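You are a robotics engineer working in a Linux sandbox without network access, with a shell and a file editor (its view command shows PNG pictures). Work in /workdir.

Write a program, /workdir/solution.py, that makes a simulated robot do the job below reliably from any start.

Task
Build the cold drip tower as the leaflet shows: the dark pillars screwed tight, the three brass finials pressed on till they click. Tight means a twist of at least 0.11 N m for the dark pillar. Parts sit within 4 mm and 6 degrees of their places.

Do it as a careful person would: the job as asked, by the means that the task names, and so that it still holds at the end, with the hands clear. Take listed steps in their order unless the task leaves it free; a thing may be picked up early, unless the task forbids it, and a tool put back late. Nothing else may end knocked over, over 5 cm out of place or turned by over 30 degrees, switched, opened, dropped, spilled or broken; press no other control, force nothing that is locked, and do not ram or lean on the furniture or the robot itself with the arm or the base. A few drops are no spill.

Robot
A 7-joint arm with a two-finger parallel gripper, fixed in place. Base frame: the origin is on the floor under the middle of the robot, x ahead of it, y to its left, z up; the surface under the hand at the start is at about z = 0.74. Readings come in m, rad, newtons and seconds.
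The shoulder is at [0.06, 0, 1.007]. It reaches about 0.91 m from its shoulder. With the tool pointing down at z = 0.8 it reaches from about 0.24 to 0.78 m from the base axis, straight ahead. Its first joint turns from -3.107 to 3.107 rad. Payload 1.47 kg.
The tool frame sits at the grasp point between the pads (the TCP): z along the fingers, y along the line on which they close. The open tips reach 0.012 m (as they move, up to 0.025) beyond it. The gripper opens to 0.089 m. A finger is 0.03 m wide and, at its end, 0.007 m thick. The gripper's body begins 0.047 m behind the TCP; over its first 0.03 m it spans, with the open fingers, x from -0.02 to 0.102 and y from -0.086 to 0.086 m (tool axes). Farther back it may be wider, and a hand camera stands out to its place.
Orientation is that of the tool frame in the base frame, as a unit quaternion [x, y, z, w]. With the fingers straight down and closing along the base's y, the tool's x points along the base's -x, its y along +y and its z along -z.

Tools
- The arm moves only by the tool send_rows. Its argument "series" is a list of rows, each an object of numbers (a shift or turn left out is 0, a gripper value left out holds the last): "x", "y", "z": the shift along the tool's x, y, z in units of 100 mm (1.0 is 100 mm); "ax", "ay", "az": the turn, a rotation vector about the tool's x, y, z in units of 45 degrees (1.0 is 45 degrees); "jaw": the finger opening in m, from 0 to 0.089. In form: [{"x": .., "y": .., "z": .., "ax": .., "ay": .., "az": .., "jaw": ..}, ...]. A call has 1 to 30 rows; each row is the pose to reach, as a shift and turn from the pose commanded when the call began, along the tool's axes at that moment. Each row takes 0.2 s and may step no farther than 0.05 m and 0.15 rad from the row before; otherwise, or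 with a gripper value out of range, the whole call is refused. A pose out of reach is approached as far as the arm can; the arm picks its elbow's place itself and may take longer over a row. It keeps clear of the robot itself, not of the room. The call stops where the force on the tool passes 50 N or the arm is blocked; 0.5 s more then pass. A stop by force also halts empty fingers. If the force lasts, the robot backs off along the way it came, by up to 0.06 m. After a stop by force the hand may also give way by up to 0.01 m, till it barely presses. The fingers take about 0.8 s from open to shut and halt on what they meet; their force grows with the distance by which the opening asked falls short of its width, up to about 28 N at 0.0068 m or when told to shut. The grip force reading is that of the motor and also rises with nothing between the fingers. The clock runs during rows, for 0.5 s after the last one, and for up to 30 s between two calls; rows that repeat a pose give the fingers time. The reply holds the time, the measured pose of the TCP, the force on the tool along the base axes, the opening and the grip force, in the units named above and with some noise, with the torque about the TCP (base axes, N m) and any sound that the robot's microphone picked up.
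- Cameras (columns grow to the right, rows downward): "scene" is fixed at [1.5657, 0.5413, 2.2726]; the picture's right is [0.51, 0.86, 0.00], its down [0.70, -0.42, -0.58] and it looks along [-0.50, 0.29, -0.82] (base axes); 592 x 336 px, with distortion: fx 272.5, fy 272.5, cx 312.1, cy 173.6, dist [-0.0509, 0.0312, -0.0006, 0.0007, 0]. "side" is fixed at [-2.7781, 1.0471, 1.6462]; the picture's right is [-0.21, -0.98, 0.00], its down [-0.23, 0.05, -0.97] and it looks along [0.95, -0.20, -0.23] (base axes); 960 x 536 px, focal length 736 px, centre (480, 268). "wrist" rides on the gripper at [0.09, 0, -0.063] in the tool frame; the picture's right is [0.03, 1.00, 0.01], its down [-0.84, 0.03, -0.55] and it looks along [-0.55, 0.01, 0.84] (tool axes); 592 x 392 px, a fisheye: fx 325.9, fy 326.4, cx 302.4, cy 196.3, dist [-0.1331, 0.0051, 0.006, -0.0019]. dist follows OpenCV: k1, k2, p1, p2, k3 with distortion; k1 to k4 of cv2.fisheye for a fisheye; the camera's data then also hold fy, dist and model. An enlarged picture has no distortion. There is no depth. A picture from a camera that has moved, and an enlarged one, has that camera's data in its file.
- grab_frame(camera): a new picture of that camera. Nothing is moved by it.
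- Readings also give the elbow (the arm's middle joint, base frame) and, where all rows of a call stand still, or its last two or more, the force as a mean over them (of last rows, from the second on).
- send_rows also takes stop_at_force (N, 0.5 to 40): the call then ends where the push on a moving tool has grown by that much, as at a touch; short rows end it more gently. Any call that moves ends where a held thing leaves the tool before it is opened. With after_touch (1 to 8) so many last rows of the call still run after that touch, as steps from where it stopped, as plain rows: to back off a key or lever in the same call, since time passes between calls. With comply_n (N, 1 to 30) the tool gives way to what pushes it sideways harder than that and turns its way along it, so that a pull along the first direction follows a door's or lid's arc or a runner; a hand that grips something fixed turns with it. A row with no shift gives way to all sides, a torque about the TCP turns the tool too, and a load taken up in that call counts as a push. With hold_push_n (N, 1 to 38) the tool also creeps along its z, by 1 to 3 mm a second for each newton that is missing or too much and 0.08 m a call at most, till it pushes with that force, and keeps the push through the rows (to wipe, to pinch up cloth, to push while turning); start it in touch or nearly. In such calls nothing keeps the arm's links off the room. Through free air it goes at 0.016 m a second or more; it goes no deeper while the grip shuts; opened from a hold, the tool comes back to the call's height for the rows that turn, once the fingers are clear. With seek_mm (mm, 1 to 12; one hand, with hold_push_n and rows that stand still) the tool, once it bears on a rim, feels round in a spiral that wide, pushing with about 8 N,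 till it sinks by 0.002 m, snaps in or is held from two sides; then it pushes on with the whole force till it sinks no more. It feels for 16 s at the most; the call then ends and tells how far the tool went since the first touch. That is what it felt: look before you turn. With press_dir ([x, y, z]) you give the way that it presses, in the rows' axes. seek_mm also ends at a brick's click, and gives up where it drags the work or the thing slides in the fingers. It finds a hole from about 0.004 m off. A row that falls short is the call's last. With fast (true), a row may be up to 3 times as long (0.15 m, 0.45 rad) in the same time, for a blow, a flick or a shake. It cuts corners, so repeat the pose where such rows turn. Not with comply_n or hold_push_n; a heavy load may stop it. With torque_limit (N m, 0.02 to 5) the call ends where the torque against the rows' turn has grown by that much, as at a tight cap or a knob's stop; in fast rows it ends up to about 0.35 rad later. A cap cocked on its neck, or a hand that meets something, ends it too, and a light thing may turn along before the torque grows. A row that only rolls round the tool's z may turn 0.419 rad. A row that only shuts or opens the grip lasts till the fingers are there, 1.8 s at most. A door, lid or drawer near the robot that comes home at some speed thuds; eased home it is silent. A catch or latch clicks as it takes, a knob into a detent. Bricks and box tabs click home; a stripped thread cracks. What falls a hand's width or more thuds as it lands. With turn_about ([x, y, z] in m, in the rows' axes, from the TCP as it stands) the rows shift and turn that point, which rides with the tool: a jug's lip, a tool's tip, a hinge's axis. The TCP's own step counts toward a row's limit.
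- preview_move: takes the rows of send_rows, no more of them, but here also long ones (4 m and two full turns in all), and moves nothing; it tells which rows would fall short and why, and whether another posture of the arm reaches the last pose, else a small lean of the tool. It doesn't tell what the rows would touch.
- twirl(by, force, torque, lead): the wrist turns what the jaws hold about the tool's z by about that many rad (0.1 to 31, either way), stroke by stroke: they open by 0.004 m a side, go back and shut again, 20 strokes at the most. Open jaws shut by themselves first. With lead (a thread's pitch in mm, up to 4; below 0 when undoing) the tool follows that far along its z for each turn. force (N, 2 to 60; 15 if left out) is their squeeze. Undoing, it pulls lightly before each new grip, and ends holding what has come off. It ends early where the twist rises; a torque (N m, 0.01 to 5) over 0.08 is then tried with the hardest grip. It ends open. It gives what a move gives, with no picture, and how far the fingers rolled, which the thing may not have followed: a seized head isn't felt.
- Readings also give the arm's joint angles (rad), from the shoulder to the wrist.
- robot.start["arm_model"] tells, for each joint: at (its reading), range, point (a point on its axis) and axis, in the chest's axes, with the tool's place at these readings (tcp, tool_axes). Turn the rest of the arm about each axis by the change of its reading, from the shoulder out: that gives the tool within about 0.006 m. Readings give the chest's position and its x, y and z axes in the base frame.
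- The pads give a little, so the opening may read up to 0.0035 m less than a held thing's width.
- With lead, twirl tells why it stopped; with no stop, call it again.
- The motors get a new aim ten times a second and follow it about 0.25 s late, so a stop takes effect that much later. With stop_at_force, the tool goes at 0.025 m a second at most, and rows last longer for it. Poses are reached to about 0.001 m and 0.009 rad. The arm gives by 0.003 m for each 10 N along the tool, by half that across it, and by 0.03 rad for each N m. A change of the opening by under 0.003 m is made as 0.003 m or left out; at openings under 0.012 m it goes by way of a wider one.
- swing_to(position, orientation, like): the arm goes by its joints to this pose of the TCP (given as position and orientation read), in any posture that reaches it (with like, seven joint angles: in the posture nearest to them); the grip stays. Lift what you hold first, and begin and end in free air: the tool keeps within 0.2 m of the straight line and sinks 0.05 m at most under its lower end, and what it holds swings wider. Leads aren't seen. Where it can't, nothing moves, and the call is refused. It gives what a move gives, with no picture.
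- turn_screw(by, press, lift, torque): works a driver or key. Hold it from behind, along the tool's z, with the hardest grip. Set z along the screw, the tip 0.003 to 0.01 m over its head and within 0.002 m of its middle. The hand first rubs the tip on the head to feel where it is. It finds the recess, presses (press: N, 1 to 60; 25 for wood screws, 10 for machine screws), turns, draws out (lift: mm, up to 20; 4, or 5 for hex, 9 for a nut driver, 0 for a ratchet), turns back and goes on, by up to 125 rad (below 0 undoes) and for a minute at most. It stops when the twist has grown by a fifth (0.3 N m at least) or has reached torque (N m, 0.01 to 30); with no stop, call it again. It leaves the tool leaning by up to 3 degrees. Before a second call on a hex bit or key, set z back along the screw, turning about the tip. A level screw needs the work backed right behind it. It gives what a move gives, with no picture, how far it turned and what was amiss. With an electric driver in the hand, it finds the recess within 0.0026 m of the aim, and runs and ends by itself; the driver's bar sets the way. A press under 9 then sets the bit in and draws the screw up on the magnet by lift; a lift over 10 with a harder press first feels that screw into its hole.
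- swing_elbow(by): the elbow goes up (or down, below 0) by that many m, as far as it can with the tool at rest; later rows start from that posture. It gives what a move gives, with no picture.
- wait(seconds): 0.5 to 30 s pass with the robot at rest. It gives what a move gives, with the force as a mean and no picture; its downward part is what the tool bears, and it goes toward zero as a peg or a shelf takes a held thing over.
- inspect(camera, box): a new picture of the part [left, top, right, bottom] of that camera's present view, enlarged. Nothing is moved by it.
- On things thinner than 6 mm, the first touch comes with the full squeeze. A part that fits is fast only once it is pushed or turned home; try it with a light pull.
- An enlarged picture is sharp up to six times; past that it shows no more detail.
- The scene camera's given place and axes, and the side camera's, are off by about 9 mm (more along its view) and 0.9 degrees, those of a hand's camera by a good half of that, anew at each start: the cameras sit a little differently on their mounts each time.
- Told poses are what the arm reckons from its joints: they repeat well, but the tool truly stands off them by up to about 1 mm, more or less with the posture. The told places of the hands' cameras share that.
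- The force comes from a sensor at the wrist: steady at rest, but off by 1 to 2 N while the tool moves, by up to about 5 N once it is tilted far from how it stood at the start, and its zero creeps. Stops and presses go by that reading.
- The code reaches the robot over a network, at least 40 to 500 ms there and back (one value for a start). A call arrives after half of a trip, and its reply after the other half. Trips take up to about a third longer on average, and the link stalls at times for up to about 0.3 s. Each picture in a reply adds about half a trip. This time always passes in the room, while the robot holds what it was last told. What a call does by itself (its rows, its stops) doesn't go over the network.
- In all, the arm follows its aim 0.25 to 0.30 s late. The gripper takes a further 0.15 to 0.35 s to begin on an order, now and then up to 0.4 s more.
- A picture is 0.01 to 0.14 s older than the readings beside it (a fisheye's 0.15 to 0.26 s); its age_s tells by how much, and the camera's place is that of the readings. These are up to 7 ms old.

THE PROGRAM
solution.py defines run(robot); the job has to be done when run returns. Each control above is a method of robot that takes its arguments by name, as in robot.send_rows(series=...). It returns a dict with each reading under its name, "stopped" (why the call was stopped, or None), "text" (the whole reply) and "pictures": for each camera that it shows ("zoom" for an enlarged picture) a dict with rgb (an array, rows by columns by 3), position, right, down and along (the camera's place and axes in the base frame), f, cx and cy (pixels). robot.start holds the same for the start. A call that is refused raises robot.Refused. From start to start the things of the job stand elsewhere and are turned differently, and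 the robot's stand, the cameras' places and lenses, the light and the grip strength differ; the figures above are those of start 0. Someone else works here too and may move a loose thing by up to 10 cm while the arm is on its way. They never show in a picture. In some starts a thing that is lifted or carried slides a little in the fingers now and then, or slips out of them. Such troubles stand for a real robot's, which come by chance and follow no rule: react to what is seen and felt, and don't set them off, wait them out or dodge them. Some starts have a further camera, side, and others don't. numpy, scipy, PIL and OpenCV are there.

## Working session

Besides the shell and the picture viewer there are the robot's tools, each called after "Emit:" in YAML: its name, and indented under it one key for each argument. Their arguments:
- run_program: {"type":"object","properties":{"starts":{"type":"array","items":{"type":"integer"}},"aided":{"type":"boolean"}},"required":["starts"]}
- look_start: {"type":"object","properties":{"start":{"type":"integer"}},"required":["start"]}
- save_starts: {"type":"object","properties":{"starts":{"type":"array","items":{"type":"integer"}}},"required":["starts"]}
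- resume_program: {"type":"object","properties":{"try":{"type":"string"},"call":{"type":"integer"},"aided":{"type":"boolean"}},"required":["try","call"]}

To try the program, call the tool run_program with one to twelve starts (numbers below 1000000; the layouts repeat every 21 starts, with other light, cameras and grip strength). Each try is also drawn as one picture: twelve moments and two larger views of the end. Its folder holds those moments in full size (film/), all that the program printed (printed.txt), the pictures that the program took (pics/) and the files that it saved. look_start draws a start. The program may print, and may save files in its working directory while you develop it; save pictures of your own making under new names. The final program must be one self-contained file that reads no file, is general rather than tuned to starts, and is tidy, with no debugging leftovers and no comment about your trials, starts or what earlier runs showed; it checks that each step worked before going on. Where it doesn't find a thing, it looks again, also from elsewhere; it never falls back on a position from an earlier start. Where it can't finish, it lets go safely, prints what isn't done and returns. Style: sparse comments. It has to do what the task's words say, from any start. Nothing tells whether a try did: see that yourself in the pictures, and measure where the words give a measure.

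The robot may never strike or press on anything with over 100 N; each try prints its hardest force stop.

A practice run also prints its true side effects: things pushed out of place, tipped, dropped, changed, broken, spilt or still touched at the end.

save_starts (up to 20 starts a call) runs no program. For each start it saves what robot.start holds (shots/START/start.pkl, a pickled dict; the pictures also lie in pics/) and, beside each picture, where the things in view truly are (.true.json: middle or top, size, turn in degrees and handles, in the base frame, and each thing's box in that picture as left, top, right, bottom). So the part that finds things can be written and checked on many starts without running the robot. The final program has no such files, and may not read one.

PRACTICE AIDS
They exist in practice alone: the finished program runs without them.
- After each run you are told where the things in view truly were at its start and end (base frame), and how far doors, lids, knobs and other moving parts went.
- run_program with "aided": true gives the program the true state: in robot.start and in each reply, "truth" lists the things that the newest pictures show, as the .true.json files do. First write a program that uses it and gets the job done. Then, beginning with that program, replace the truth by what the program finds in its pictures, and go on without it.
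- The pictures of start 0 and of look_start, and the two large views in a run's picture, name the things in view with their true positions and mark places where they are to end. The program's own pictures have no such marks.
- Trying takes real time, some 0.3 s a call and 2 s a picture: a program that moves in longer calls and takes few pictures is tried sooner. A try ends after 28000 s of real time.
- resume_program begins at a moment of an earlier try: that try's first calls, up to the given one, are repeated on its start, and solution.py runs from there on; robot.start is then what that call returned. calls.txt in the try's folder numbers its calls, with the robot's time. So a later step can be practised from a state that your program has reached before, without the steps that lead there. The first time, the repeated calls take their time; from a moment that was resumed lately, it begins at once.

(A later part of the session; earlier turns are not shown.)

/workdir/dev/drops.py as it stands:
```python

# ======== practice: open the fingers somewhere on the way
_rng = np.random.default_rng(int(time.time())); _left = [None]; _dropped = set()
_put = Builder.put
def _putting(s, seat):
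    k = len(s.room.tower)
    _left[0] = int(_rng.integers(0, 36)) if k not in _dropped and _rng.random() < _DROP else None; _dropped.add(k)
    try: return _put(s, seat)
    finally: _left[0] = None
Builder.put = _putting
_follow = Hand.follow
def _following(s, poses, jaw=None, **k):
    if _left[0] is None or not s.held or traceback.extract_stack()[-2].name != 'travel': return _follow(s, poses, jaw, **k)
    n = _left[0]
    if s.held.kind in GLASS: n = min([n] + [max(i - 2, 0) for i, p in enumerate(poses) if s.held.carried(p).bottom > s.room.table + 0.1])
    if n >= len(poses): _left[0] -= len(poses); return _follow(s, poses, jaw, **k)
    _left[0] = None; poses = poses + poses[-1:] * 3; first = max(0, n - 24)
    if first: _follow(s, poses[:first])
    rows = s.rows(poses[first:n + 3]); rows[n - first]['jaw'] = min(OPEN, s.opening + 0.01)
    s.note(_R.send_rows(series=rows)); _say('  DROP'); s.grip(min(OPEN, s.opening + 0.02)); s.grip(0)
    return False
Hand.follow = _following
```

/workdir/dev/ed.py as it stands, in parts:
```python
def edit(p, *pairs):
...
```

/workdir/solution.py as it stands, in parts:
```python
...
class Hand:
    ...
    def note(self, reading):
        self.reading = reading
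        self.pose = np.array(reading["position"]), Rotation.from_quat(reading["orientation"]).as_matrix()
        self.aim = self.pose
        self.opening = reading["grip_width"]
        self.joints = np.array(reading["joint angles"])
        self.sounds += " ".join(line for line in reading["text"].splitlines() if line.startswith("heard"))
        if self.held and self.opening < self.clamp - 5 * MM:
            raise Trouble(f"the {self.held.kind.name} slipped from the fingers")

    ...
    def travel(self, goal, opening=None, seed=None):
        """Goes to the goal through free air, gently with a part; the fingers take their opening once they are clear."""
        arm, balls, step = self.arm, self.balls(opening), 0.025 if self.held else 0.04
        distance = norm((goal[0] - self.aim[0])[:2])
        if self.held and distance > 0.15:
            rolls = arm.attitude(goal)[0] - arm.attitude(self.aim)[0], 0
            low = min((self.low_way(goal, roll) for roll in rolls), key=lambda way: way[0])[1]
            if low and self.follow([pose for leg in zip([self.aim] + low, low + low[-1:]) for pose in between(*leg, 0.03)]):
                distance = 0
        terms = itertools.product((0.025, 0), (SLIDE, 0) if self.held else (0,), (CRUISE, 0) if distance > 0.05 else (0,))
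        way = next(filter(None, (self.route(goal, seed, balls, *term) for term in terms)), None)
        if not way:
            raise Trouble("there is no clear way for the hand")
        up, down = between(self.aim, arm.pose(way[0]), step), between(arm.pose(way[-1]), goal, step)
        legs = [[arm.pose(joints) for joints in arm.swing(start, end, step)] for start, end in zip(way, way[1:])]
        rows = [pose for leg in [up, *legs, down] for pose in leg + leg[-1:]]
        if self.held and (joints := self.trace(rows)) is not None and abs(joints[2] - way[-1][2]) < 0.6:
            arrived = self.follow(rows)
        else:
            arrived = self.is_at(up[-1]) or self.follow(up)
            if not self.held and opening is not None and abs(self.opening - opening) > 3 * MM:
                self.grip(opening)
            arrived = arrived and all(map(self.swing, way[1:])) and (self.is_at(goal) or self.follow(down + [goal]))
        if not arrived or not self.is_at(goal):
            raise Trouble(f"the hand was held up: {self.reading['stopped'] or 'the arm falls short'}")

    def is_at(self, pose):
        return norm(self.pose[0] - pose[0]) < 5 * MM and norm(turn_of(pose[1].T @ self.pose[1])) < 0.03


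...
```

```bash
cd /workdir && grep -n "^#543" runs/044_start79/log.txt | cut -c1-500; grep -l "out of reach" runs/0[34]*/log.txt | xargs grep -h "^#.*out of reach" | cut -c1-330 | tail -30; grep -n "stopped" src/*.py; cat dev/mk.sh
```

```text
548:#543 1281s put>bring>hover>travel>swing 13  p[338.6,-87.1,1137.7] F[-0.3,-1.2,-1.4] T[0.22,-0.09,0.09] w18.0 q[-0.9,-0.7,-0.1,2.4,0.8,1.6,-2.1] out of reach, approached as far as the arm can: row 2 (row 2: the arm would meet the robot's body; short by 0.005 m and 0.052 rad)
#1754 3558s recover>release 4  p[-141.9,402.5,1222.3] F[0.8,0.7,-0.1] T[-0.11,0.14,0.07] w88.8 q[3.1,-0.4,-0.7,1.7,-0.4,1.4,0.3] out of reach, approached as far as the arm can: row 1 (row 1: the arm would meet the robot's body; short by 0.007 m and 0.0 rad)
#1785 3596s fetch>find>sweep>go>travel>swing 7  p[-122.0,412.6,1222.7] F[0.9,0.9,-0.4] T[-0.12,0.15,0.06] w88.8 q[1.9,-0.3,0.1,1.7,0.0,1.4,0.0] out of reach, approached as far as the arm can: row 1 (row 1: the arm would meet the robot's body; short by 0.011 m and 0.017 rad)
#324 736s recover>seek>examine>go>travel>swing 7  p[-227.1,474.1,1103.2] F[0.3,1.7,-0.1] T[-0.21,0.06,0.09] w88.8 q[2.9,-0.2,-0.7,2.0,-0.2,0.8,0.1] out of reach, approached as far as the arm can: row 1 (row 1: the arm would meet the robot's body; short by 0.02 m and 0.07 rad)
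#326 737s recover>seek>examine>go>travel>swing 8  p[-227.1,474.1,1103.2] F[0.3,1.5,-0.1] T[-0.19,0.07,0.09] w88.8 q[2.9,-0.2,-0.7,2.0,-0.2,0.8,0.1] out of reach, approached as far as the arm can: row 1 (row 1: the arm would meet the robot's body; short by 0.021 m and 0.052 rad)
#354 780s recover>seek>examine>go>travel>swing 7  p[-227.6,474.2,1104.1] F[0.2,1.9,0.2] T[-0.24,0.04,0.09] w88.8 q[2.9,-0.2,-0.7,2.0,-0.2,0.8,0.1] out of reach, approached as far as the arm can: row 1 (row 1: the arm would meet the robot's body; short by 0.019 m and 0.07 rad)
#356 781s recover>seek>examine>go>travel>swing 8  p[-227.5,474.2,1103.8] F[0.3,1.8,0.0] T[-0.23,0.06,0.09] w88.8 q[2.9,-0.2,-0.7,2.0,-0.2,0.8,0.1] out of reach, approached as far as the arm can: row 1 (row 1: the arm would meet the robot's body; short by 0.021 m and 0.052 rad)
#384 823s recover>seek>examine>go>travel>swing 7  p[-227.0,474.1,1103.7] F[0.5,1.7,0.0] T[-0.22,0.09,0.1] w88.8 q[2.8,-0.2,-0.7,2.0,-0.2,0.8,0.1] out of reach, approached as far as the arm can: row 1 (row 1: the arm would meet the robot's body; short by 0.02 m and 0.07 rad)
#386 824s recover>seek>examine>go>travel>swing 8  p[-227.0,474.1,1103.7] F[0.5,1.7,-0.1] T[-0.21,0.1,0.1] w88.8 q[2.8,-0.2,-0.7,2.0,-0.2,0.8,0.1] out of reach, approached as far as the arm can: row 1 (row 1: the arm would meet the robot's body; short by 0.02 m and 0.052 rad)
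#414 866s recover>seek>examine>go>travel>swing 7  p[-227.4,473.8,1103.5] F[0.4,1.7,0.2] T[-0.23,0.06,0.09] w88.8 q[2.8,-0.2,-0.6,2.0,-0.2,0.8,0.1] out of reach, approached as far as the arm can: row 1 (row 1: the arm would meet the robot's body; short by 0.02 m and 0.07 rad)
#416 867s recover>seek>examine>go>travel>swing 8  p[-227.4,473.8,1103.5] F[0.5,1.8,0.2] T[-0.24,0.07,0.1] w88.8 q[2.8,-0.2,-0.6,2.0,-0.2,0.8,0.1] out of reach, approached as far as the arm can: row 1 (row 1: the arm would meet the robot's body; short by 0.02 m and 0.052 rad)
#444 909s recover>seek>examine>go>travel>swing 7  p[-227.0,473.9,1103.4] F[0.3,2.0,-0.1] T[-0.26,0.05,0.09] w88.8 q[2.8,-0.2,-0.7,2.0,-0.2,0.8,0.1] out of reach, approached as far as the arm can: row 1 (row 1: the arm would meet the robot's body; short by 0.019 m and 0.07 rad)
#446 910s recover>seek>examine>go>travel>swing 8  p[-227.0,473.9,1103.4] F[0.3,2.0,-0.1] T[-0.27,0.05,0.09] w88.8 q[2.8,-0.2,-0.7,2.0,-0.2,0.8,0.1] out of reach, approached as far as the arm can: row 1 (row 1: the arm would meet the robot's body; short by 0.02 m and 0.052 rad)
#474 954s recover>seek>examine>go>travel>swing 7  p[-227.2,473.8,1103.1] F[0.5,1.9,0.0] T[-0.25,0.07,0.1] w88.8 q[2.9,-0.2,-0.7,2.0,-0.2,0.8,0.2] out of reach, approached as far as the arm can: row 1 (row 1: the arm would meet the robot's body; short by 0.02 m and 0.07 rad)
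#476 955s recover>seek>examine>go>travel>swing 8  p[-227.2,473.8,1103.1] F[0.5,1.8,0.0] T[-0.24,0.08,0.09] w88.8 q[2.9,-0.2,-0.7,2.0,-0.2,0.8,0.2] out of reach, approached as far as the arm can: row 1 (row 1: the arm would meet the robot's body; short by 0.021 m and 0.052 rad)
#504 996s recover>seek>examine>go>travel>swing 7  p[-227.2,474.5,1103.1] F[0.3,2.0,0.1] T[-0.26,0.06,0.09] w88.8 q[2.8,-0.2,-0.6,2.0,-0.2,0.8,0.1] out of reach, approached as far as the arm can: row 1 (row 1: the arm would meet the robot's body; short by 0.02 m and 0.07 rad)
#506 998s recover>seek>examine>go>travel>swing 8  p[-227.2,474.5,1103.1] F[0.4,1.9,0.0] T[-0.25,0.06,0.1] w88.8 q[2.8,-0.2,-0.6,2.0,-0.2,0.8,0.1] out of reach, approached as far as the arm can: row 1 (row 1: the arm would meet the robot's body; short by 0.02 m and 0.052 rad)
#534 1041s recover>seek>examine>go>travel>swing 7  p[-227.0,473.7,1103.5] F[0.6,1.8,0.2] T[-0.25,0.08,0.11] w88.8 q[2.9,-0.2,-0.7,2.0,-0.2,0.8,0.1] out of reach, approached as far as the arm can: row 1 (row 1: the arm would meet the robot's body; short by 0.02 m and 0.07 rad)
#536 1042s recover>seek>examine>go>travel>swing 8  p[-227.0,473.7,1103.5] F[0.5,1.8,0.1] T[-0.25,0.07,0.11] w88.8 q[2.9,-0.2,-0.7,2.0,-0.2,0.8,0.1] out of reach, approached as far as the arm can: row 1 (row 1: the arm would meet the robot's body; short by 0.021 m and 0.052 rad)
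#564 1084s recover>seek>examine>go>travel>swing 7  p[-227.0,473.8,1103.6] F[0.5,2.1,0.1] T[-0.29,0.07,0.12] w88.8 q[2.8,-0.2,-0.6,2.0,-0.2,0.8,0.1] out of reach, approached as far as the arm can: row 1 (row 1: the arm would meet the robot's body; short by 0.019 m and 0.07 rad)
#566 1085s recover>seek>examine>go>travel>swing 8  p[-227.0,473.8,1103.6] F[0.3,2.1,0.2] T[-0.29,0.05,0.11] w88.8 q[2.8,-0.2,-0.6,2.0,-0.2,0.8,0.1] out of reach, approached as far as the arm can: row 1 (row 1: the arm would meet the robot's body; short by 0.02 m and 0.052 rad)
#594 1126s recover>seek>examine>go>travel>swing 7  p[-227.1,474.4,1103.4] F[0.5,1.8,0.4] T[-0.25,0.06,0.1] w88.8 q[2.8,-0.2,-0.6,2.0,-0.2,0.8,0.1] out of reach, approached as far as the arm can: row 1 (row 1: the arm would meet the robot's body; short by 0.02 m and 0.07 rad)
#596 1127s recover>seek>examine>go>travel>swing 8  p[-227.1,474.4,1103.4] F[0.4,1.8,0.5] T[-0.27,0.04,0.1] w88.8 q[2.8,-0.2,-0.6,2.0,-0.2,0.8,0.1] out of reach, approached as far as the arm can: row 1 (row 1: the arm would meet the robot's body; short by 0.02 m and 0.052 rad)
#624 1167s recover>seek>examine>go>travel>swing 7  p[-226.7,474.2,1103.5] F[0.5,1.9,0.3] T[-0.28,0.05,0.09] w88.8 q[2.9,-0.2,-0.7,2.0,-0.2,0.8,0.1] out of reach, approached as far as the arm can: row 1 (row 1: the arm would meet the robot's body; short by 0.02 m and 0.07 rad)
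#626 1168s recover>seek>examine>go>travel>swing 8  p[-226.7,474.2,1103.5] F[0.5,1.8,0.3] T[-0.26,0.07,0.1] w88.8 q[2.9,-0.2,-0.7,2.0,-0.2,0.8,0.1] out of reach, approached as far as the arm can: row 1 (row 1: the arm would meet the robot's body; short by 0.02 m and 0.052 rad)
#654 1210s recover>seek>examine>go>travel>swing 7  p[-227.1,475.1,1104.3] F[0.5,1.9,0.1] T[-0.26,0.07,0.1] w88.8 q[2.8,-0.2,-0.6,2.0,-0.2,0.8,0.1] out of reach, approached as far as the arm can: row 1 (row 1: the arm would meet the robot's body; short by 0.018 m and 0.07 rad)
#656 1211s recover>seek>examine>go>travel>swing 8  p[-227.0,475.0,1104.2] F[0.6,1.7,0.1] T[-0.23,0.07,0.1] w88.8 q[2.8,-0.2,-0.6,2.0,-0.2,0.8,0.1] out of reach, approached as far as the arm can: row 1 (row 1: the arm would meet the robot's body; short by 0.02 m and 0.052 rad)
#684 1251s recover>seek>examine>go>travel>swing 7  p[-227.4,474.3,1103.7] F[0.5,1.9,0.2] T[-0.27,0.06,0.09] w88.8 q[2.8,-0.2,-0.6,2.0,-0.2,0.8,0.1] out of reach, approached as far as the arm can: row 1 (row 1: the arm would meet the robot's body; short by 0.02 m and 0.07 rad)
#686 1252s recover>seek>examine>go>travel>swing 8  p[-227.4,474.3,1103.7] F[0.6,1.8,0.2] T[-0.26,0.07,0.1] w88.8 q[2.8,-0.2,-0.6,2.0,-0.2,0.8,0.1] out of reach, approached as far as the arm can: row 1 (row 1: the arm would meet the robot's body; short by 0.02 m and 0.052 rad)
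#542 1110s put>lower>feel 12 {'stop_at_force': 4} p[372.9,-51.4,1075.5] F[2.2,0.3,1.8] T[0.01,0.17,0.2] w20.5 q[-0.3,-1.2,-0.5,3.1,1.3,0.9,-1.9] out of reach, approached as far as the arm can: row 10 (row 10: the arm would meet the robot's body; short by 0.004 m and 0.0 rad) stopped in row 10: the force on the tool changed by as
#543 1281s put>bring>hover>travel>swing 13  p[338.6,-87.1,1137.7] F[-0.3,-1.2,-1.4] T[0.22,-0.09,0.09] w18.0 q[-0.9,-0.7,-0.1,2.4,0.8,1.6,-2.1] out of reach, approached as far as the arm can: row 2 (row 2: the arm would meet the robot's body; short by 0.005 m and 0.052 rad)
src/40_hand.py:78:            if self.reading["stopped"] or "hold_push_n" in options:
src/40_hand.py:226:            if self.reading["stopped"]:
src/40_hand.py:255:            raise Trouble(f"the hand was held up: {self.reading['stopped'] or 'the arm falls short'}")
src/60_build.py:351:            if "torque" in str(hand.reading["stopped"]):
#!/bin/bash
# [DROP=p] mk.sh LAST [try step]
cd /workdir
R=None; [ -n "$2" ] && R="'/workdir/runs/$2/state$3.pkl'" && grep "^STEP $3 " runs/$2/log.txt
( cat src/*.py; echo; echo "_LAST=$1; _RESUME=$R; _DROP=${DROP:-0}"; cat dev/hooks.py; [ -n "$DROP" ] && cat dev/drops.py ) > solution.py; python3 -c "exec(open('solution.py').read())"
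```

```bash
cd /workdir && grep -n "text" dev/hooks.py | head; grep -n "text" dev/fuzz.py | head -5; cat dev/ed.py; ls runs/044_start79 | head -40
```

```text
14:            if name == 'preview_move' and ('short by' in r['text']): _say('  preview', s.n, r['text'][:160])
17:                extra = ' '.join(l for l in r['text'].split('\n') if not l.startswith(std))
11:    def reply(s,stopped=None,text='',**k):
13:        return {'position':p.tolist(),'orientation':Rotation.from_matrix(a).as_quat().tolist(),'grip_width':s.w,'joint angles':s.q.tolist(),'text':text,'stopped':stopped,**k}
26:        return s.reply(text='heard: snap' if 'hold_push_n' in k else '')
def edit(p, *pairs):
    import glob
    p=glob.glob(f'/workdir/src/*{p}.py')[0] if '/' not in p else p
    s=open(p).read()
    for a,b in pairs:
        if isinstance(a,tuple):
            i=s.index(a[0]); j=s.index(a[1],i) if a[1] else len(s); s=s[:i]+b+s[j:]
        else:
            assert s.count(a)==1,(s.count(a),a); s=s.replace(a,b)
    open(p,'w').write(s)
calls.txt
end.pkl
film
film.png
log.txt
p0004.pkl
p0007.pkl
p0010.pkl
p0013.pkl
p0016.pkl
p0019.pkl
p0022.pkl
p0025.pkl
p0028.pkl
p0031.pkl
p0037.pkl
p0040.pkl
p0043.pkl
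p0046.pkl
p0049.pkl
p0052.pkl
p0055.pkl
p0058.pkl
p0061.pkl
p0064.pkl
p0067.pkl
p0070.pkl
p0073.pkl
p0076.pkl
p0079.pkl
p0082.pkl
p0085.pkl
p0089.pkl
p0092.pkl
p0096.pkl
p0099.pkl
p0103.pkl
p0106.pkl
p0109.pkl
p0112.pkl
```

```bash
cd /workdir && python3 - <<'E'
exec(open('dev/ed.py').read())
edit('hand',
('''        self.joints = np.array(reading["joint angles"])
''','''        self.joints = np.array(reading["joint angles"])
        self.halted = bool(reading.get("stopped")) or "out of reach" in reading["text"]
'''),
('''            if self.reading["stopped"] or "hold_push_n" in options:''','''            if self.halted or "hold_push_n" in options:'''),
('''            if self.reading["stopped"]:
                return False''','''            if self.halted:
                return False'''),
('''        if not arrived or not self.is_at(goal):
''','''        if not arrived or not self.is_at(goal):
            self.aim = self.pose
'''))
E
cat src/*.py > solution.py && python3 -m py_compile solution.py && cp solution.py dev/final_v2.py && (timeout 400 python3 dev/fuzz.py 0 3 0.0 2>&1 | tail -8); cmp solution.py dev/final_v2.py && echo same
```

```text
0 L0 r0.44 s0.97 24s ok 
1 L1 r0.51 s0.93 28s ok 
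2 L2 r0.38 s1.03 27s ok 
same
```

Emit:
run_program:
  starts: [103,104,105,106,107,108]
  aided: false

```text
start 103: the program ran to its end; ended at 1271 s after 604 calls; force stops 0; side effects: none; picture: runs/045_start103/film.png
truly, at the start (base frame, m): tower base middle [0.499, -0.069, 0.756], turned -107.0 degrees; glass carafe middle [0.354, -0.133, 0.786], turned 108.0 degrees; round shelf middle [0.343, 0.192, 0.758], turned 63.0 degrees; round shelf middle [0.514, 0.235, 0.758], turned -32.0 degrees; glass tube middle [0.29, -0.321, 0.783], turned 102.0 degrees; coffee basket middle [0.376, -0.261, 0.775], turned -163.0 degrees; pale pillar middle [0.627, -0.26, 0.838], turned 58.0 degrees; pale pillar middle [0.606, -0.306, 0.838], turned -148.0 degrees; pale pillar middle [0.608, -0.387, 0.838], turned -151.0 degrees; brass drip cup middle [0.563, -0.438, 0.789], turned 69.0 degrees; glass globe middle [0.263, 0.386, 0.792], turned -36.0 degrees; globe cover middle [0.543, 0.431, 0.755], turned 60.0 degrees; dark pillar middle [0.575, -0.226, 0.823], turned 23.0 degrees; dark pillar middle [0.562, -0.287, 0.823], turned -165.0 degrees; dark pillar middle [0.549, -0.349, 0.823], turned 66.0 degrees; brass finial middle [0.468, 0.394, 0.748], turned 143.0 degrees
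truly, at the end (base frame, m): tower base middle [0.498, -0.068, 0.756], turned -107.0 degrees; glass carafe middle [0.498, -0.069, 0.816], turned 118.0 degrees; round shelf middle [0.498, -0.069, 0.886], turned 12.0 degrees; round shelf middle [0.498, -0.069, 1.033], turned -107.0 degrees; glass tube middle [0.498, -0.069, 0.923], turned 142.0 degrees; coffee basket middle [0.499, -0.069, 0.942], turned -137.0 degrees; pale pillar middle [0.483, -0.001, 0.971], turned 18.0 degrees; pale pillar middle [0.447, -0.116, 0.971], turned -134.0 degrees; pale pillar middle [0.564, -0.089, 0.971], turned -121.0 degrees; brass drip cup middle [0.499, -0.069, 1.029], turned 98.0 degrees; glass globe middle [0.498, -0.069, 1.096], turned -106.0 degrees; globe cover middle [0.498, -0.068, 1.159], turned 8.0 degrees; dark pillar middle [0.483, -0.001, 0.831], turned -104.0 degrees; dark pillar middle [0.447, -0.115, 0.831], turned 44.0 degrees; dark pillar middle [0.564, -0.089, 0.831], turned -115.0 degrees; brass finial middle [0.563, -0.089, 1.051], turned -111.0 degrees
The tower is built.

start 104: the program ran to its end; ended at 1384 s after 632 calls; force stops 0; side effects: none; picture: runs/045_start104/film.png
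truly, at the start (base frame, m): tower base middle [0.441, 0.316, 0.748], turned 25.0 degrees; glass carafe middle [0.412, 0.06, 0.775], turned -60.0 degrees; round shelf middle [0.174, 0.398, 0.751], turned 169.0 degrees; round shelf middle [0.319, 0.526, 0.751], turned -3.0 degrees; glass tube middle [0.004, 0.596, 0.772], turned -13.0 degrees; coffee basket middle [0.524, -0.067, 0.765], turned -51.0 degrees; pale pillar middle [0.593, 0.19, 0.822], turned -16.0 degrees; pale pillar middle [0.624, 0.148, 0.822], turned -77.0 degrees; pale pillar middle [0.694, 0.083, 0.822], turned 91.0 degrees; brass drip cup middle [0.723, 0.022, 0.778], turned -118.0 degrees; glass globe middle [0.304, 0.182, 0.78], turned 47.0 degrees; globe cover middle [0.26, 0.632, 0.747], turned -51.0 degrees; dark pillar middle [0.558, 0.121, 0.808], turned 67.0 degrees; dark pillar middle [0.602, 0.085, 0.808], turned -149.0 degrees; dark pillar middle [0.646, 0.049, 0.808], turned 43.0 degrees; brass finial middle [0.526, 0.466, 0.74], turned -32.0 degrees
truly, at the end (base frame, m): tower base middle [0.44, 0.316, 0.748], turned 25.0 degrees; glass carafe middle [0.44, 0.315, 0.802], turned -20.0 degrees; round shelf middle [0.439, 0.316, 0.866], turned 145.0 degrees; round shelf middle [0.44, 0.316, 1.0], turned -96.0 degrees; glass tube middle [0.44, 0.316, 0.9], turned -72.0 degrees; coffee basket middle [0.441, 0.316, 0.917], turned -5.0 degrees; pale pillar middle [0.414, 0.373, 0.943], turned 54.0 degrees; pale pillar middle [0.403, 0.264, 0.943], turned -47.0 degrees; pale pillar middle [0.502, 0.31, 0.943], turned 111.0 degrees; brass drip cup middle [0.44, 0.316, 0.996], turned -98.0 degrees; glass globe middle [0.44, 0.315, 1.056], turned 72.0 degrees; globe cover middle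 [0.44, 0.316, 1.114], turned -83.0 degrees; dark pillar middle [0.403, 0.264, 0.816], turned -177.0 degrees; dark pillar middle [0.503, 0.31, 0.816], turned -70.0 degrees; dark pillar middle [0.414, 0.373, 0.816], turned 166.0 degrees; brass finial middle [0.502, 0.31, 1.016], turned -94.0 degrees
The tower is built.

start 105: the program ran to its end; ended at 1235 s after 608 calls; force stops 0; side effects: none; picture: runs/045_start105/film.png
truly, at the start (base frame, m): tower base middle [0.337, 0.348, 0.757], turned -113.0 degrees; glass carafe middle [-0.123, 0.547, 0.784], turned 74.0 degrees; round shelf middle [0.09, 0.398, 0.759], turned -10.0 degrees; round shelf middle [0.239, 0.595, 0.759], turned 16.0 degrees; glass tube middle [0.435, 0.212, 0.78], turned 79.0 degrees; coffee basket middle [0.553, 0.114, 0.773], turned -125.0 degrees; pale pillar middle [0.534, 0.349, 0.83], turned -130.0 degrees; pale pillar middle [0.572, 0.285, 0.83], turned 84.0 degrees; pale pillar middle [0.612, 0.255, 0.83], turned 25.0 degrees; brass drip cup middle [0.669, 0.214, 0.786], turned -3.0 degrees; glass globe middle [0.616, 0.046, 0.789], turned 121.0 degrees; globe cover middle [-0.03, 0.424, 0.756], turned 100.0 degrees; dark pillar middle [0.492, 0.286, 0.816], turned -107.0 degrees; dark pillar middle [0.541, 0.257, 0.816], turned 3.0 degrees; dark pillar middle [0.59, 0.228, 0.816], turned -109.0 degrees; pillar board middle [0.592, 0.26, 0.767], turned -31.0 degrees
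truly, at the end (base frame, m): tower base middle [0.336, 0.347, 0.757], turned -113.0 degrees; glass carafe middle [0.335, 0.347, 0.81], turned 4.0 degrees; round shelf middle [0.336, 0.348, 1.006], turned 7.0 degrees; round shelf middle [0.335, 0.348, 0.873], turned 7.0 degrees; glass tube middle [0.336, 0.348, 0.907], turned 119.0 degrees; coffee basket middle [0.336, 0.348, 0.923], turned -58.0 degrees; pale pillar middle [0.286, 0.31, 0.949], turned -120.0 degrees; pale pillar middle [0.328, 0.41, 0.949], turned 154.0 degrees; pale pillar middle [0.393, 0.323, 0.949], turned 55.0 degrees; brass drip cup middle [0.336, 0.347, 1.002], turned 26.0 degrees; glass globe middle [0.336, 0.347, 1.062], turned 167.0 degrees; globe cover middle [0.336, 0.347, 1.119], turned 48.0 degrees; dark pillar middle [0.328, 0.409, 0.824], turned -138.0 degrees; dark pillar middle [0.286, 0.31, 0.824], turned -107.0 degrees; dark pillar middle [0.393, 0.323, 0.824], turned 172.0 degrees; brass finial middle [0.286, 0.31, 1.022], turned -163.0 degrees
The tower is built.

start 106: the program ran to its end; ended at 1272 s after 618 calls; force stops 0; side effects: none; picture: runs/045_start106/film.png
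truly, at the start (base frame, m): tower base middle [0.53, 0.183, 0.757], turned -60.0 degrees; glass carafe middle [0.134, 0.48, 0.784], turned -33.0 degrees; round shelf middle [0.243, 0.317, 0.76], turned 31.0 degrees; round shelf middle [0.418, 0.419, 0.76], turned -3.0 degrees; glass tube middle [0.647, -0.224, 0.781], turned 143.0 degrees; coffee basket middle [0.373, 0.145, 0.773], turned 144.0 degrees; pale pillar middle [0.633, 0.113, 0.83], turned -120.0 degrees; pale pillar middle [0.694, 0.062, 0.83], turned -136.0 degrees; pale pillar middle [0.734, 0.047, 0.83], turned -155.0 degrees; brass drip cup middle [0.801, -0.016, 0.787], turned 4.0 degrees; glass globe middle [0.472, 0.009, 0.789], turned -123.0 degrees; globe cover middle [0.202, 0.631, 0.756], turned -104.0 degrees; dark pillar middle [0.622, 0.049, 0.816], turned -76.0 degrees; dark pillar middle [0.672, 0.022, 0.816], turned -66.0 degrees; dark pillar middle [0.721, -0.005, 0.816], turned 14.0 degrees; brass finial middle [0.354, 0.571, 0.749], turned -178.0 degrees
truly, at the end (base frame, m): tower base middle [0.529, 0.182, 0.757], turned -60.0 degrees; glass carafe middle [0.528, 0.182, 0.81], turned -82.0 degrees; round shelf middle [0.528, 0.183, 1.005], turned -60.0 degrees; round shelf middle [0.529, 0.183, 0.873], turned -60.0 degrees; glass tube middle [0.53, 0.184, 0.907], turned -177.0 degrees; coffee basket middle [0.529, 0.183, 0.923], turned 99.0 degrees; pale pillar middle [0.583, 0.213, 0.949], turned -89.0 degrees; pale pillar middle [0.475, 0.214, 0.949], turned -86.0 degrees; pale pillar middle [0.529, 0.121, 0.949], turned -146.0 degrees; brass drip cup middle [0.528, 0.183, 1.001], turned 4.0 degrees; glass globe middle [0.528, 0.183, 1.061], turned -98.0 degrees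; globe cover middle [0.529, 0.183, 1.117], turned -160.0 degrees; dark pillar middle [0.583, 0.213, 0.824], turned 170.0 degrees; dark pillar middle [0.475, 0.213, 0.824], turned -167.0 degrees; dark pillar middle [0.529, 0.12, 0.824], turned -117.0 degrees; brass finial middle [0.529, 0.121, 1.021], turned -149.0 degrees
The tower is built.

start 107: the program ran to its end; ended at 1504 s after 674 calls; force stops 0; side effects: none; picture: runs/045_start107/film.png
truly, at the start (base frame, m): tower base middle [0.448, 0.057, 0.762], turned -82.0 degrees; glass carafe middle [0.455, -0.345, 0.791], turned -8.0 degrees; round shelf middle [0.354, 0.228, 0.762], turned 101.0 degrees; round shelf middle [0.564, 0.258, 0.759], turned -55.0 degrees; glass tube middle [0.461, -0.149, 0.787], turned -90.0 degrees; coffee basket middle [0.507, -0.213, 0.78], turned -122.0 degrees; pale pillar middle [0.667, -0.132, 0.842], turned 77.0 degrees; pale pillar middle [0.642, -0.176, 0.842], turned 5.0 degrees; pale pillar middle [0.684, -0.216, 0.842], turned 149.0 degrees; brass drip cup middle [0.67, -0.323, 0.794], turned -50.0 degrees; glass globe middle [0.283, 0.466, 0.797], turned -90.0 degrees; globe cover middle [0.402, 0.563, 0.761], turned 73.0 degrees; dark pillar middle [0.594, -0.131, 0.826], turned 24.0 degrees; dark pillar middle [0.607, -0.191, 0.826], turned -35.0 degrees; dark pillar middle [0.621, -0.25, 0.826], turned 94.0 degrees; brass finial middle [0.51, 0.487, 0.754], turned -35.0 degrees
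truly, at the end (base frame, m): tower base middle [0.447, 0.057, 0.762], turned -82.0 degrees; glass carafe middle [0.447, 0.058, 0.82], turned 42.0 degrees; round shelf middle [0.447, 0.057, 1.031], turned 39.0 degrees; round shelf middle [0.446, 0.058, 0.888], turned -82.0 degrees; glass tube middle [0.447, 0.058, 0.924], turned -40.0 degrees; coffee basket middle [0.446, 0.058, 0.942], turned -85.0 degrees; pale pillar middle [0.513, 0.067, 0.97], turned 47.0 degrees; pale pillar middle [0.405, 0.111, 0.97], turned 55.0 degrees; pale pillar middle [0.421, -0.006, 0.97], turned 168.0 degrees; brass drip cup middle [0.447, 0.057, 1.027], turned -10.0 degrees; glass globe middle [0.447, 0.057, 1.092], turned -137.0 degrees; globe cover middle [0.447, 0.056, 1.153], turned 26.0 degrees; dark pillar middle [0.513, 0.067, 0.835], turned 121.0 degrees; dark pillar middle [0.405, 0.111, 0.835], turned -37.0 degrees; dark pillar middle [0.421, -0.005, 0.835], turned -171.0 degrees; brass finial middle [0.513, 0.067, 1.049], turned -90.0 degrees
The tower is built.

start 108: the program ran to its end; ended at 1393 s after 631 calls; force stops 0; side effects: none; picture: runs/045_start108/film.png
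truly, at the start (base frame, m): tower base middle [0.601, 0.195, 0.768], turned -63.0 degrees; glass carafe middle [0.488, -0.093, 0.799], turned -4.0 degrees; round shelf middle [0.304, 0.271, 0.77], turned -87.0 degrees; round shelf middle [0.476, 0.362, 0.77], turned -7.0 degrees; glass tube middle [0.357, 0.091, 0.795], turned -173.0 degrees; coffee basket middle [0.485, 0.112, 0.787], turned 30.0 degrees; pale pillar middle [0.723, 0.031, 0.852], turned -143.0 degrees; pale pillar middle [0.74, -0.003, 0.852], turned 57.0 degrees; pale pillar middle [0.807, -0.063, 0.852], turned -152.0 degrees; brass drip cup middle [0.82, -0.137, 0.802], turned -23.0 degrees; glass globe middle [0.093, 0.408, 0.805], turned 148.0 degrees; globe cover middle [0.249, 0.524, 0.767], turned 25.0 degrees; dark pillar middle [0.658, 0.01, 0.836], turned -87.0 degrees; dark pillar middle [0.699, -0.04, 0.836], turned -19.0 degrees; dark pillar middle [0.74, -0.09, 0.836], turned -122.0 degrees; brass finial middle [0.179, 0.394, 0.759], turned -60.0 degrees
truly, at the end (base frame, m): tower base middle [0.601, 0.195, 0.768], turned -62.0 degrees; glass carafe middle [0.601, 0.195, 0.829], turned 36.0 degrees; round shelf middle [0.6, 0.195, 0.901], turned -63.0 degrees; round shelf middle [0.601, 0.194, 1.052], turned 57.0 degrees; glass tube middle [0.601, 0.195, 0.94], turned -174.0 degrees; coffee basket middle [0.601, 0.195, 0.959], turned 164.0 degrees; pale pillar middle [0.664, 0.227, 0.988], turned -62.0 degrees; pale pillar middle [0.541, 0.233, 0.988], turned 87.0 degrees; pale pillar middle [0.598, 0.124, 0.988], turned -142.0 degrees; brass drip cup middle [0.601, 0.194, 1.048], turned 7.0 degrees; glass globe middle [0.601, 0.193, 1.117], turned 81.0 degrees; globe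 cover middle [0.6, 0.194, 1.181], turned -24.0 degrees; dark pillar middle [0.664, 0.228, 0.845], turned -59.0 degrees; dark pillar middle [0.598, 0.124, 0.845], turned -64.0 degrees; dark pillar middle [0.541, 0.233, 0.845], turned -107.0 degrees; brass finial middle [0.598, 0.124, 1.071], turned -102.0 degrees
The tower is built.
```

Emit:
run_program:
  starts: [109,110,111,112,113,114,115]
  aided: false

```text
start 109: the program ran to its end; ended at 1585 s after 687 calls; force stops 0; side effects: none; picture: runs/046_start109/film.png
truly, at the start (base frame, m): tower base middle [0.506, -0.263, 0.755], turned 7.0 degrees; glass carafe middle [0.391, 0.196, 0.784], turned -43.0 degrees; round shelf middle [0.398, 0.047, 0.755], turned 85.0 degrees; round shelf middle [0.583, 0.018, 0.755], turned -46.0 degrees; glass tube middle [0.293, -0.418, 0.781], turned 32.0 degrees; coffee basket middle [0.343, -0.546, 0.773], turned 101.0 degrees; pale pillar middle [0.478, -0.435, 0.836], turned 74.0 degrees; pale pillar middle [0.468, -0.498, 0.836], turned -112.0 degrees; pale pillar middle [0.465, -0.585, 0.836], turned -137.0 degrees; brass drip cup middle [0.442, -0.657, 0.787], turned -124.0 degrees; glass globe middle [0.311, -0.208, 0.79], turned -88.0 degrees; globe cover middle [0.563, 0.291, 0.754], turned 32.0 degrees; dark pillar middle [0.426, -0.446, 0.82], turned -173.0 degrees; dark pillar middle [0.421, -0.509, 0.82], turned -55.0 degrees; dark pillar middle [0.417, -0.571, 0.82], turned -171.0 degrees; brass finial middle [0.478, 0.252, 0.746], turned -119.0 degrees
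truly, at the end (base frame, m): tower base middle [0.505, -0.262, 0.755], turned 7.0 degrees; glass carafe middle [0.506, -0.263, 0.813], turned -126.0 degrees; round shelf middle [0.506, -0.262, 0.883], turned 7.0 degrees; round shelf middle [0.506, -0.262, 1.029], turned -113.0 degrees; glass tube middle [0.507, -0.263, 0.92], turned 62.0 degrees; coffee basket middle [0.507, -0.264, 0.939], turned 129.0 degrees; pale pillar middle [0.569, -0.289, 0.967], turned 104.0 degrees; pale pillar middle [0.451, -0.303, 0.967], turned -102.0 degrees; pale pillar middle [0.497, -0.194, 0.967], turned -97.0 degrees; brass drip cup middle [0.507, -0.263, 1.025], turned -104.0 degrees; glass globe middle [0.506, -0.263, 1.091], turned -64.0 degrees; globe cover middle [0.506, -0.263, 1.154], turned -26.0 degrees; dark pillar middle [0.497, -0.194, 0.829], turned 179.0 degrees; dark pillar middle [0.451, -0.304, 0.829], turned -100.0 degrees; dark pillar middle [0.569, -0.289, 0.829], turned 172.0 degrees; brass finial middle [0.497, -0.194, 1.047], turned 147.0 degrees
The tower is built.

start 110: the program ran to its end; ended at 1204 s after 610 calls; force stops 0; side effects: none; picture: runs/046_start110/film.png
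truly, at the start (base frame, m): tower base middle [0.441, 0.398, 0.754], turned -36.0 degrees; glass carafe middle [0.081, 0.667, 0.782], turned 51.0 degrees; round shelf middle [0.169, 0.45, 0.757], turned -130.0 degrees; round shelf middle [0.298, 0.607, 0.757], turned 1.0 degrees; glass tube middle [0.49, 0.009, 0.778], turned 147.0 degrees; coffee basket middle [0.358, 0.225, 0.771], turned 121.0 degrees; pale pillar middle [0.543, 0.19, 0.829], turned -169.0 degrees; pale pillar middle [0.573, 0.169, 0.829], turned -137.0 degrees; pale pillar middle [0.653, 0.112, 0.829], turned 64.0 degrees; brass drip cup middle [0.695, 0.077, 0.785], turned 117.0 degrees; glass globe middle [0.64, 0.453, 0.787], turned 54.0 degrees; globe cover middle [-0.03, 0.697, 0.753], turned -144.0 degrees; dark pillar middle [0.507, 0.125, 0.815], turned 53.0 degrees; dark pillar middle [0.56, 0.103, 0.815], turned -51.0 degrees; dark pillar middle [0.613, 0.08, 0.815], turned -96.0 degrees; brass finial middle [-0.007, 0.525, 0.746], turned 154.0 degrees
truly, at the end (base frame, m): tower base middle [0.44, 0.398, 0.754], turned -36.0 degrees; glass carafe middle [0.44, 0.398, 0.809], turned 11.0 degrees; round shelf middle [0.44, 0.398, 1.007], turned -156.0 degrees; round shelf middle [0.44, 0.398, 0.873], turned -36.0 degrees; glass tube middle [0.439, 0.398, 0.907], turned -163.0 degrees; coffee basket middle [0.44, 0.398, 0.924], turned 144.0 degrees; pale pillar middle [0.377, 0.404, 0.95], turned -88.0 degrees; pale pillar middle [0.465, 0.341, 0.95], turned -117.0 degrees; pale pillar middle [0.477, 0.449, 0.95], turned 104.0 degrees; brass drip cup middle [0.44, 0.398, 1.003], turned 157.0 degrees; glass globe middle [0.44, 0.398, 1.064], turned 57.0 degrees; globe cover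 middle [0.44, 0.398, 1.121], turned 167.0 degrees; dark pillar middle [0.466, 0.34, 0.823], turned -113.0 degrees; dark pillar middle [0.377, 0.404, 0.823], turned 135.0 degrees; dark pillar middle [0.477, 0.449, 0.823], turned 87.0 degrees; brass finial middle [0.377, 0.404, 1.024], turned -108.0 degrees
The tower is built.

start 111: the program ran to its end; ended at 1418 s after 740 calls; force stops 0; side effects: none; picture: runs/046_start111/film.png
truly, at the start (base frame, m): tower base middle [0.361, 0.442, 0.762], turned -8.0 degrees; glass carafe middle [0.535, 0.06, 0.788], turned -112.0 degrees; round shelf middle [0.054, 0.451, 0.765], turned 84.0 degrees; round shelf middle [0.198, 0.595, 0.764], turned 9.0 degrees; glass tube middle [0.152, 0.303, 0.785], turned -23.0 degrees; coffee basket middle [0.43, 0.163, 0.778], turned -35.0 degrees; pale pillar middle [0.578, 0.368, 0.834], turned -121.0 degrees; pale pillar middle [0.618, 0.324, 0.834], turned 134.0 degrees; pale pillar middle [0.657, 0.272, 0.834], turned -6.0 degrees; brass drip cup middle [0.674, 0.215, 0.791], turned -77.0 degrees; glass globe middle [-0.151, 0.582, 0.793], turned -27.0 degrees; globe cover middle [-0.025, 0.76, 0.761], turned 102.0 degrees; dark pillar middle [0.542, 0.348, 0.82], turned -10.0 degrees; dark pillar middle [0.575, 0.303, 0.82], turned -125.0 degrees; dark pillar middle [0.608, 0.258, 0.82], turned 177.0 degrees; brass finial middle [0.074, 0.721, 0.754], turned 92.0 degrees
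truly, at the end (base frame, m): tower base middle [0.359, 0.441, 0.762], turned -9.0 degrees; glass carafe middle [0.36, 0.441, 0.814], turned -46.0 degrees; round shelf middle [0.36, 0.441, 0.876], turned 111.0 degrees; round shelf middle [0.36, 0.441, 1.006], turned -9.0 degrees; glass tube middle [0.36, 0.441, 0.909], turned -33.0 degrees; coffee basket middle [0.36, 0.441, 0.925], turned -11.0 degrees; pale pillar middle [0.407, 0.402, 0.951], turned -111.0 degrees; pale pillar middle [0.368, 0.501, 0.951], turned -176.0 degrees; pale pillar middle [0.302, 0.418, 0.951], turned 24.0 degrees; brass drip cup middle [0.36, 0.441, 1.002], turned -47.0 degrees; glass globe middle [0.36, 0.44, 1.061], turned -82.0 degrees; globe cover middle [0.359, 0.44, 1.117], turned 61.0 degrees; dark pillar middle [0.369, 0.501, 0.828], turned -126.0 degrees; dark pillar middle [0.302, 0.419, 0.828], turned 72.0 degrees; dark pillar middle [0.407, 0.403, 0.828], turned 33.0 degrees; brass finial middle [0.302, 0.419, 1.022], turned -94.0 degrees
The tower is built.

start 112: the program ran to its end; ended at 2074 s after 973 calls; force stops 0; side effects: none; picture: runs/046_start112/film.png
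truly, at the start (base frame, m): tower base middle [0.548, -0.189, 0.753], turned 84.0 degrees; glass carafe middle [0.396, -0.403, 0.78], turned 84.0 degrees; round shelf middle [0.391, 0.115, 0.755], turned -123.0 degrees; round shelf middle [0.574, 0.075, 0.755], turned -49.0 degrees; glass tube middle [0.332, -0.095, 0.777], turned -175.0 degrees; coffee basket middle [0.29, -0.223, 0.77], turned 54.0 degrees; pale pillar middle [0.537, -0.355, 0.828], turned 170.0 degrees; pale pillar middle [0.553, -0.385, 0.828], turned 72.0 degrees; pale pillar middle [0.58, -0.478, 0.828], turned 34.0 degrees; brass drip cup middle [0.563, -0.545, 0.783], turned -87.0 degrees; glass globe middle [0.438, 0.255, 0.786], turned -112.0 degrees; globe cover middle [0.623, 0.352, 0.752], turned 18.0 degrees; dark pillar middle [0.491, -0.365, 0.813], turned -29.0 degrees; dark pillar middle [0.504, -0.421, 0.813], turned 46.0 degrees; dark pillar middle [0.518, -0.477, 0.813], turned -108.0 degrees; brass finial middle [0.313, 0.261, 0.745], turned -16.0 degrees
truly, at the end (base frame, m): tower base middle [0.548, -0.189, 0.753], turned 84.0 degrees; glass carafe middle [0.548, -0.189, 0.807], turned 124.0 degrees; round shelf middle [0.548, -0.189, 0.871], turned -156.0 degrees; round shelf middle [0.549, -0.189, 1.005], turned -96.0 degrees; glass tube middle [0.549, -0.188, 0.905], turned -176.0 degrees; coffee basket middle [0.55, -0.188, 0.922], turned 127.0 degrees; pale pillar middle [0.486, -0.183, 0.948], turned -154.0 degrees; pale pillar middle [0.574, -0.247, 0.948], turned 81.0 degrees; pale pillar middle [0.586, -0.138, 0.948], turned 55.0 degrees; brass drip cup middle [0.548, -0.189, 1.002], turned -67.0 degrees; glass globe middle [0.548, -0.188, 1.062], turned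 -168.0 degrees; globe cover middle [0.548, -0.188, 1.12], turned -36.0 degrees; dark pillar middle [0.586, -0.138, 0.821], turned 22.0 degrees; dark pillar middle [0.574, -0.247, 0.821], turned 58.0 degrees; dark pillar middle [0.485, -0.182, 0.821], turned -50.0 degrees; brass finial middle [0.486, -0.183, 1.022], turned 172.0 degrees
The tower is built.

start 113: the program ran to its end; ended at 3029 s after 1261 calls; force stops 0; side effects: drip finial on the floor; picture: runs/046_start113/film.png
truly, at the start (base frame, m): tower base middle [0.468, 0.266, 0.763], turned -77.0 degrees; glass carafe middle [0.573, -0.098, 0.793], turned -122.0 degrees; round shelf middle [0.193, 0.403, 0.764], turned 149.0 degrees; round shelf middle [0.37, 0.496, 0.764], turned -26.0 degrees; glass tube middle [0.257, 0.204, 0.789], turned -111.0 degrees; coffee basket middle [0.399, 0.052, 0.781], turned 35.0 degrees; pale pillar middle [0.588, 0.198, 0.844], turned 108.0 degrees; pale pillar middle [0.613, 0.111, 0.844], turned -51.0 degrees; pale pillar middle [0.682, 0.098, 0.844], turned -173.0 degrees; brass drip cup middle [0.702, 0.004, 0.796], turned 90.0 degrees; glass globe middle [0.061, 0.481, 0.798], turned -24.0 degrees; globe cover middle [0.204, 0.727, 0.762], turned 169.0 degrees; dark pillar middle [0.537, 0.132, 0.828], turned -125.0 degrees; dark pillar middle [0.58, 0.087, 0.828], turned 176.0 degrees; dark pillar middle [0.623, 0.043, 0.828], turned -134.0 degrees; brass finial middle [0.205, 0.607, 0.755], turned 85.0 degrees
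truly, at the end (base frame, m): tower base middle [0.467, 0.266, 0.763], turned -77.0 degrees; glass carafe middle [0.467, 0.266, 0.822], turned -103.0 degrees; round shelf middle [0.467, 0.265, 0.891], turned 44.0 degrees; round shelf middle [0.467, 0.265, 1.035], turned -77.0 degrees; glass tube middle [0.468, 0.265, 0.927], turned -131.0 degrees; coffee basket middle [0.468, 0.267, 0.945], turned 63.0 degrees; pale pillar middle [0.448, 0.2, 0.974], turned 128.0 degrees; pale pillar middle [0.421, 0.315, 0.974], turned -21.0 degrees; pale pillar middle [0.534, 0.281, 0.974], turned -153.0 degrees; brass drip cup middle [0.702, 0.004, 0.796], turned 90.0 degrees; glass globe middle [0.061, 0.481, 0.798], turned -24.0 degrees; globe cover middle [0.204, 0.727, 0.762], turned 169.0 degrees; dark pillar middle [0.448, 0.2, 0.837], turned 177.0 degrees; dark pillar middle [0.534, 0.281, 0.837], turned 122.0 degrees; dark pillar middle [0.421, 0.315, 0.837], turned -126.0 degrees; brass finial middle [0.534, 0.281, 1.053], turned -83.0 degrees
Stopped: no brass finial is to be seen. Not done: brass finial, brass drip cup, glass globe, globe cover.

start 114: the program ran to its end; ended at 1768 s after 792 calls; force stops 0; side effects: none; picture: runs/046_start114/film.png
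truly, at the start (base frame, m): tower base middle [0.564, -0.13, 0.749], turned -166.0 degrees; glass carafe middle [0.276, 0.372, 0.775], turned 47.0 degrees; round shelf middle [0.349, 0.17, 0.751], turned 9.0 degrees; round shelf middle [0.56, 0.19, 0.746], turned -46.0 degrees; glass tube middle [0.356, -0.168, 0.772], turned -10.0 degrees; coffee basket middle [0.418, -0.434, 0.765], turned 13.0 degrees; pale pillar middle [0.659, -0.256, 0.821], turned -174.0 degrees; pale pillar middle [0.657, -0.311, 0.821], turned -153.0 degrees; pale pillar middle [0.642, -0.377, 0.821], turned -168.0 degrees; brass drip cup middle [0.623, -0.444, 0.778], turned -68.0 degrees; glass globe middle [0.425, -0.251, 0.78], turned 45.0 degrees; globe cover middle [0.463, 0.428, 0.748], turned -108.0 degrees; dark pillar middle [0.62, -0.256, 0.807], turned 172.0 degrees; dark pillar middle [0.612, -0.311, 0.807], turned -175.0 degrees; dark pillar middle [0.605, -0.366, 0.807], turned 177.0 degrees; brass finial middle [0.286, 0.251, 0.741], turned 69.0 degrees
truly, at the end (base frame, m): tower base middle [0.564, -0.131, 0.749], turned -166.0 degrees; glass carafe middle [0.563, -0.131, 0.801], turned -33.0 degrees; round shelf middle [0.564, -0.131, 0.994], turned -46.0 degrees; round shelf middle [0.564, -0.131, 0.864], turned -46.0 degrees; glass tube middle [0.564, -0.131, 0.897], turned 0.0 degrees; coffee basket middle [0.564, -0.131, 0.913], turned 51.0 degrees; pale pillar middle [0.505, -0.114, 0.938], turned -124.0 degrees; pale pillar middle [0.607, -0.088, 0.938], turned -133.0 degrees; pale pillar middle [0.579, -0.191, 0.938], turned -139.0 degrees; brass drip cup middle [0.564, -0.132, 0.99], turned -48.0 degrees; glass globe middle [0.563, -0.131, 1.049],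 turned 61.0 degrees; globe cover middle [0.564, -0.131, 1.105], turned -178.0 degrees; dark pillar middle [0.607, -0.088, 0.815], turned -7.0 degrees; dark pillar middle [0.505, -0.114, 0.815], turned -15.0 degrees; dark pillar middle [0.579, -0.19, 0.815], turned 25.0 degrees; brass finial middle [0.579, -0.191, 1.01], turned -178.0 degrees
The tower is built.

start 115: the program ran to its end; ended at 1413 s after 707 calls; force stops 0; side effects: none; picture: runs/046_start115/film.png
truly, at the start (base frame, m): tower base middle [0.486, 0.025, 0.768], turned 165.0 degrees; glass carafe middle [0.349, -0.411, 0.798], turned 170.0 degrees; round shelf middle [0.34, 0.27, 0.768], turned -104.0 degrees; round shelf middle [0.549, 0.277, 0.768], turned -38.0 degrees; glass tube middle [0.301, 0.471, 0.794], turned -130.0 degrees; coffee basket middle [0.309, -0.289, 0.786], turned 64.0 degrees; pale pillar middle [0.573, -0.12, 0.85], turned -147.0 degrees; pale pillar middle [0.57, -0.176, 0.85], turned -88.0 degrees; pale pillar middle [0.593, -0.252, 0.85], turned 137.0 degrees; brass drip cup middle [0.614, -0.33, 0.801], turned 9.0 degrees; glass globe middle [0.421, -0.219, 0.804], turned 17.0 degrees; globe cover middle [0.452, 0.522, 0.767], turned 24.0 degrees; dark pillar middle [0.509, -0.144, 0.834], turned 111.0 degrees; dark pillar middle [0.531, -0.204, 0.834], turned -61.0 degrees; dark pillar middle [0.554, -0.263, 0.834], turned -78.0 degrees; brass finial middle [0.489, 0.437, 0.759], turned 168.0 degrees
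truly, at the end (base frame, m): tower base middle [0.486, 0.025, 0.768], turned 165.0 degrees; glass carafe middle [0.486, 0.025, 0.827], turned -130.0 degrees; round shelf middle [0.485, 0.025, 1.046], turned 165.0 degrees; round shelf middle [0.485, 0.025, 0.898], turned -75.0 degrees; glass tube middle [0.485, 0.025, 0.936], turned 170.0 degrees; coffee basket middle [0.487, 0.025, 0.954], turned 114.0 degrees; pale pillar middle [0.552, 0.043, 0.983], turned -74.0 degrees; pale pillar middle [0.436, 0.074, 0.983], turned -58.0 degrees; pale pillar middle [0.467, -0.043, 0.983], turned 157.0 degrees; brass drip cup middle [0.486, 0.026, 1.042], turned 39.0 degrees; glass globe middle [0.486, 0.025, 1.109], turned 53.0 degrees; globe cover middle [0.486, 0.025, 1.172], turned -22.0 degrees; dark pillar middle [0.437, 0.075, 0.843], turned -88.0 degrees; dark pillar middle [0.553, 0.043, 0.843], turned 98.0 degrees; dark pillar middle [0.467, -0.042, 0.843], turned 63.0 degrees; brass finial middle [0.552, 0.043, 1.064], turned 110.0 degrees
The tower is built.
```

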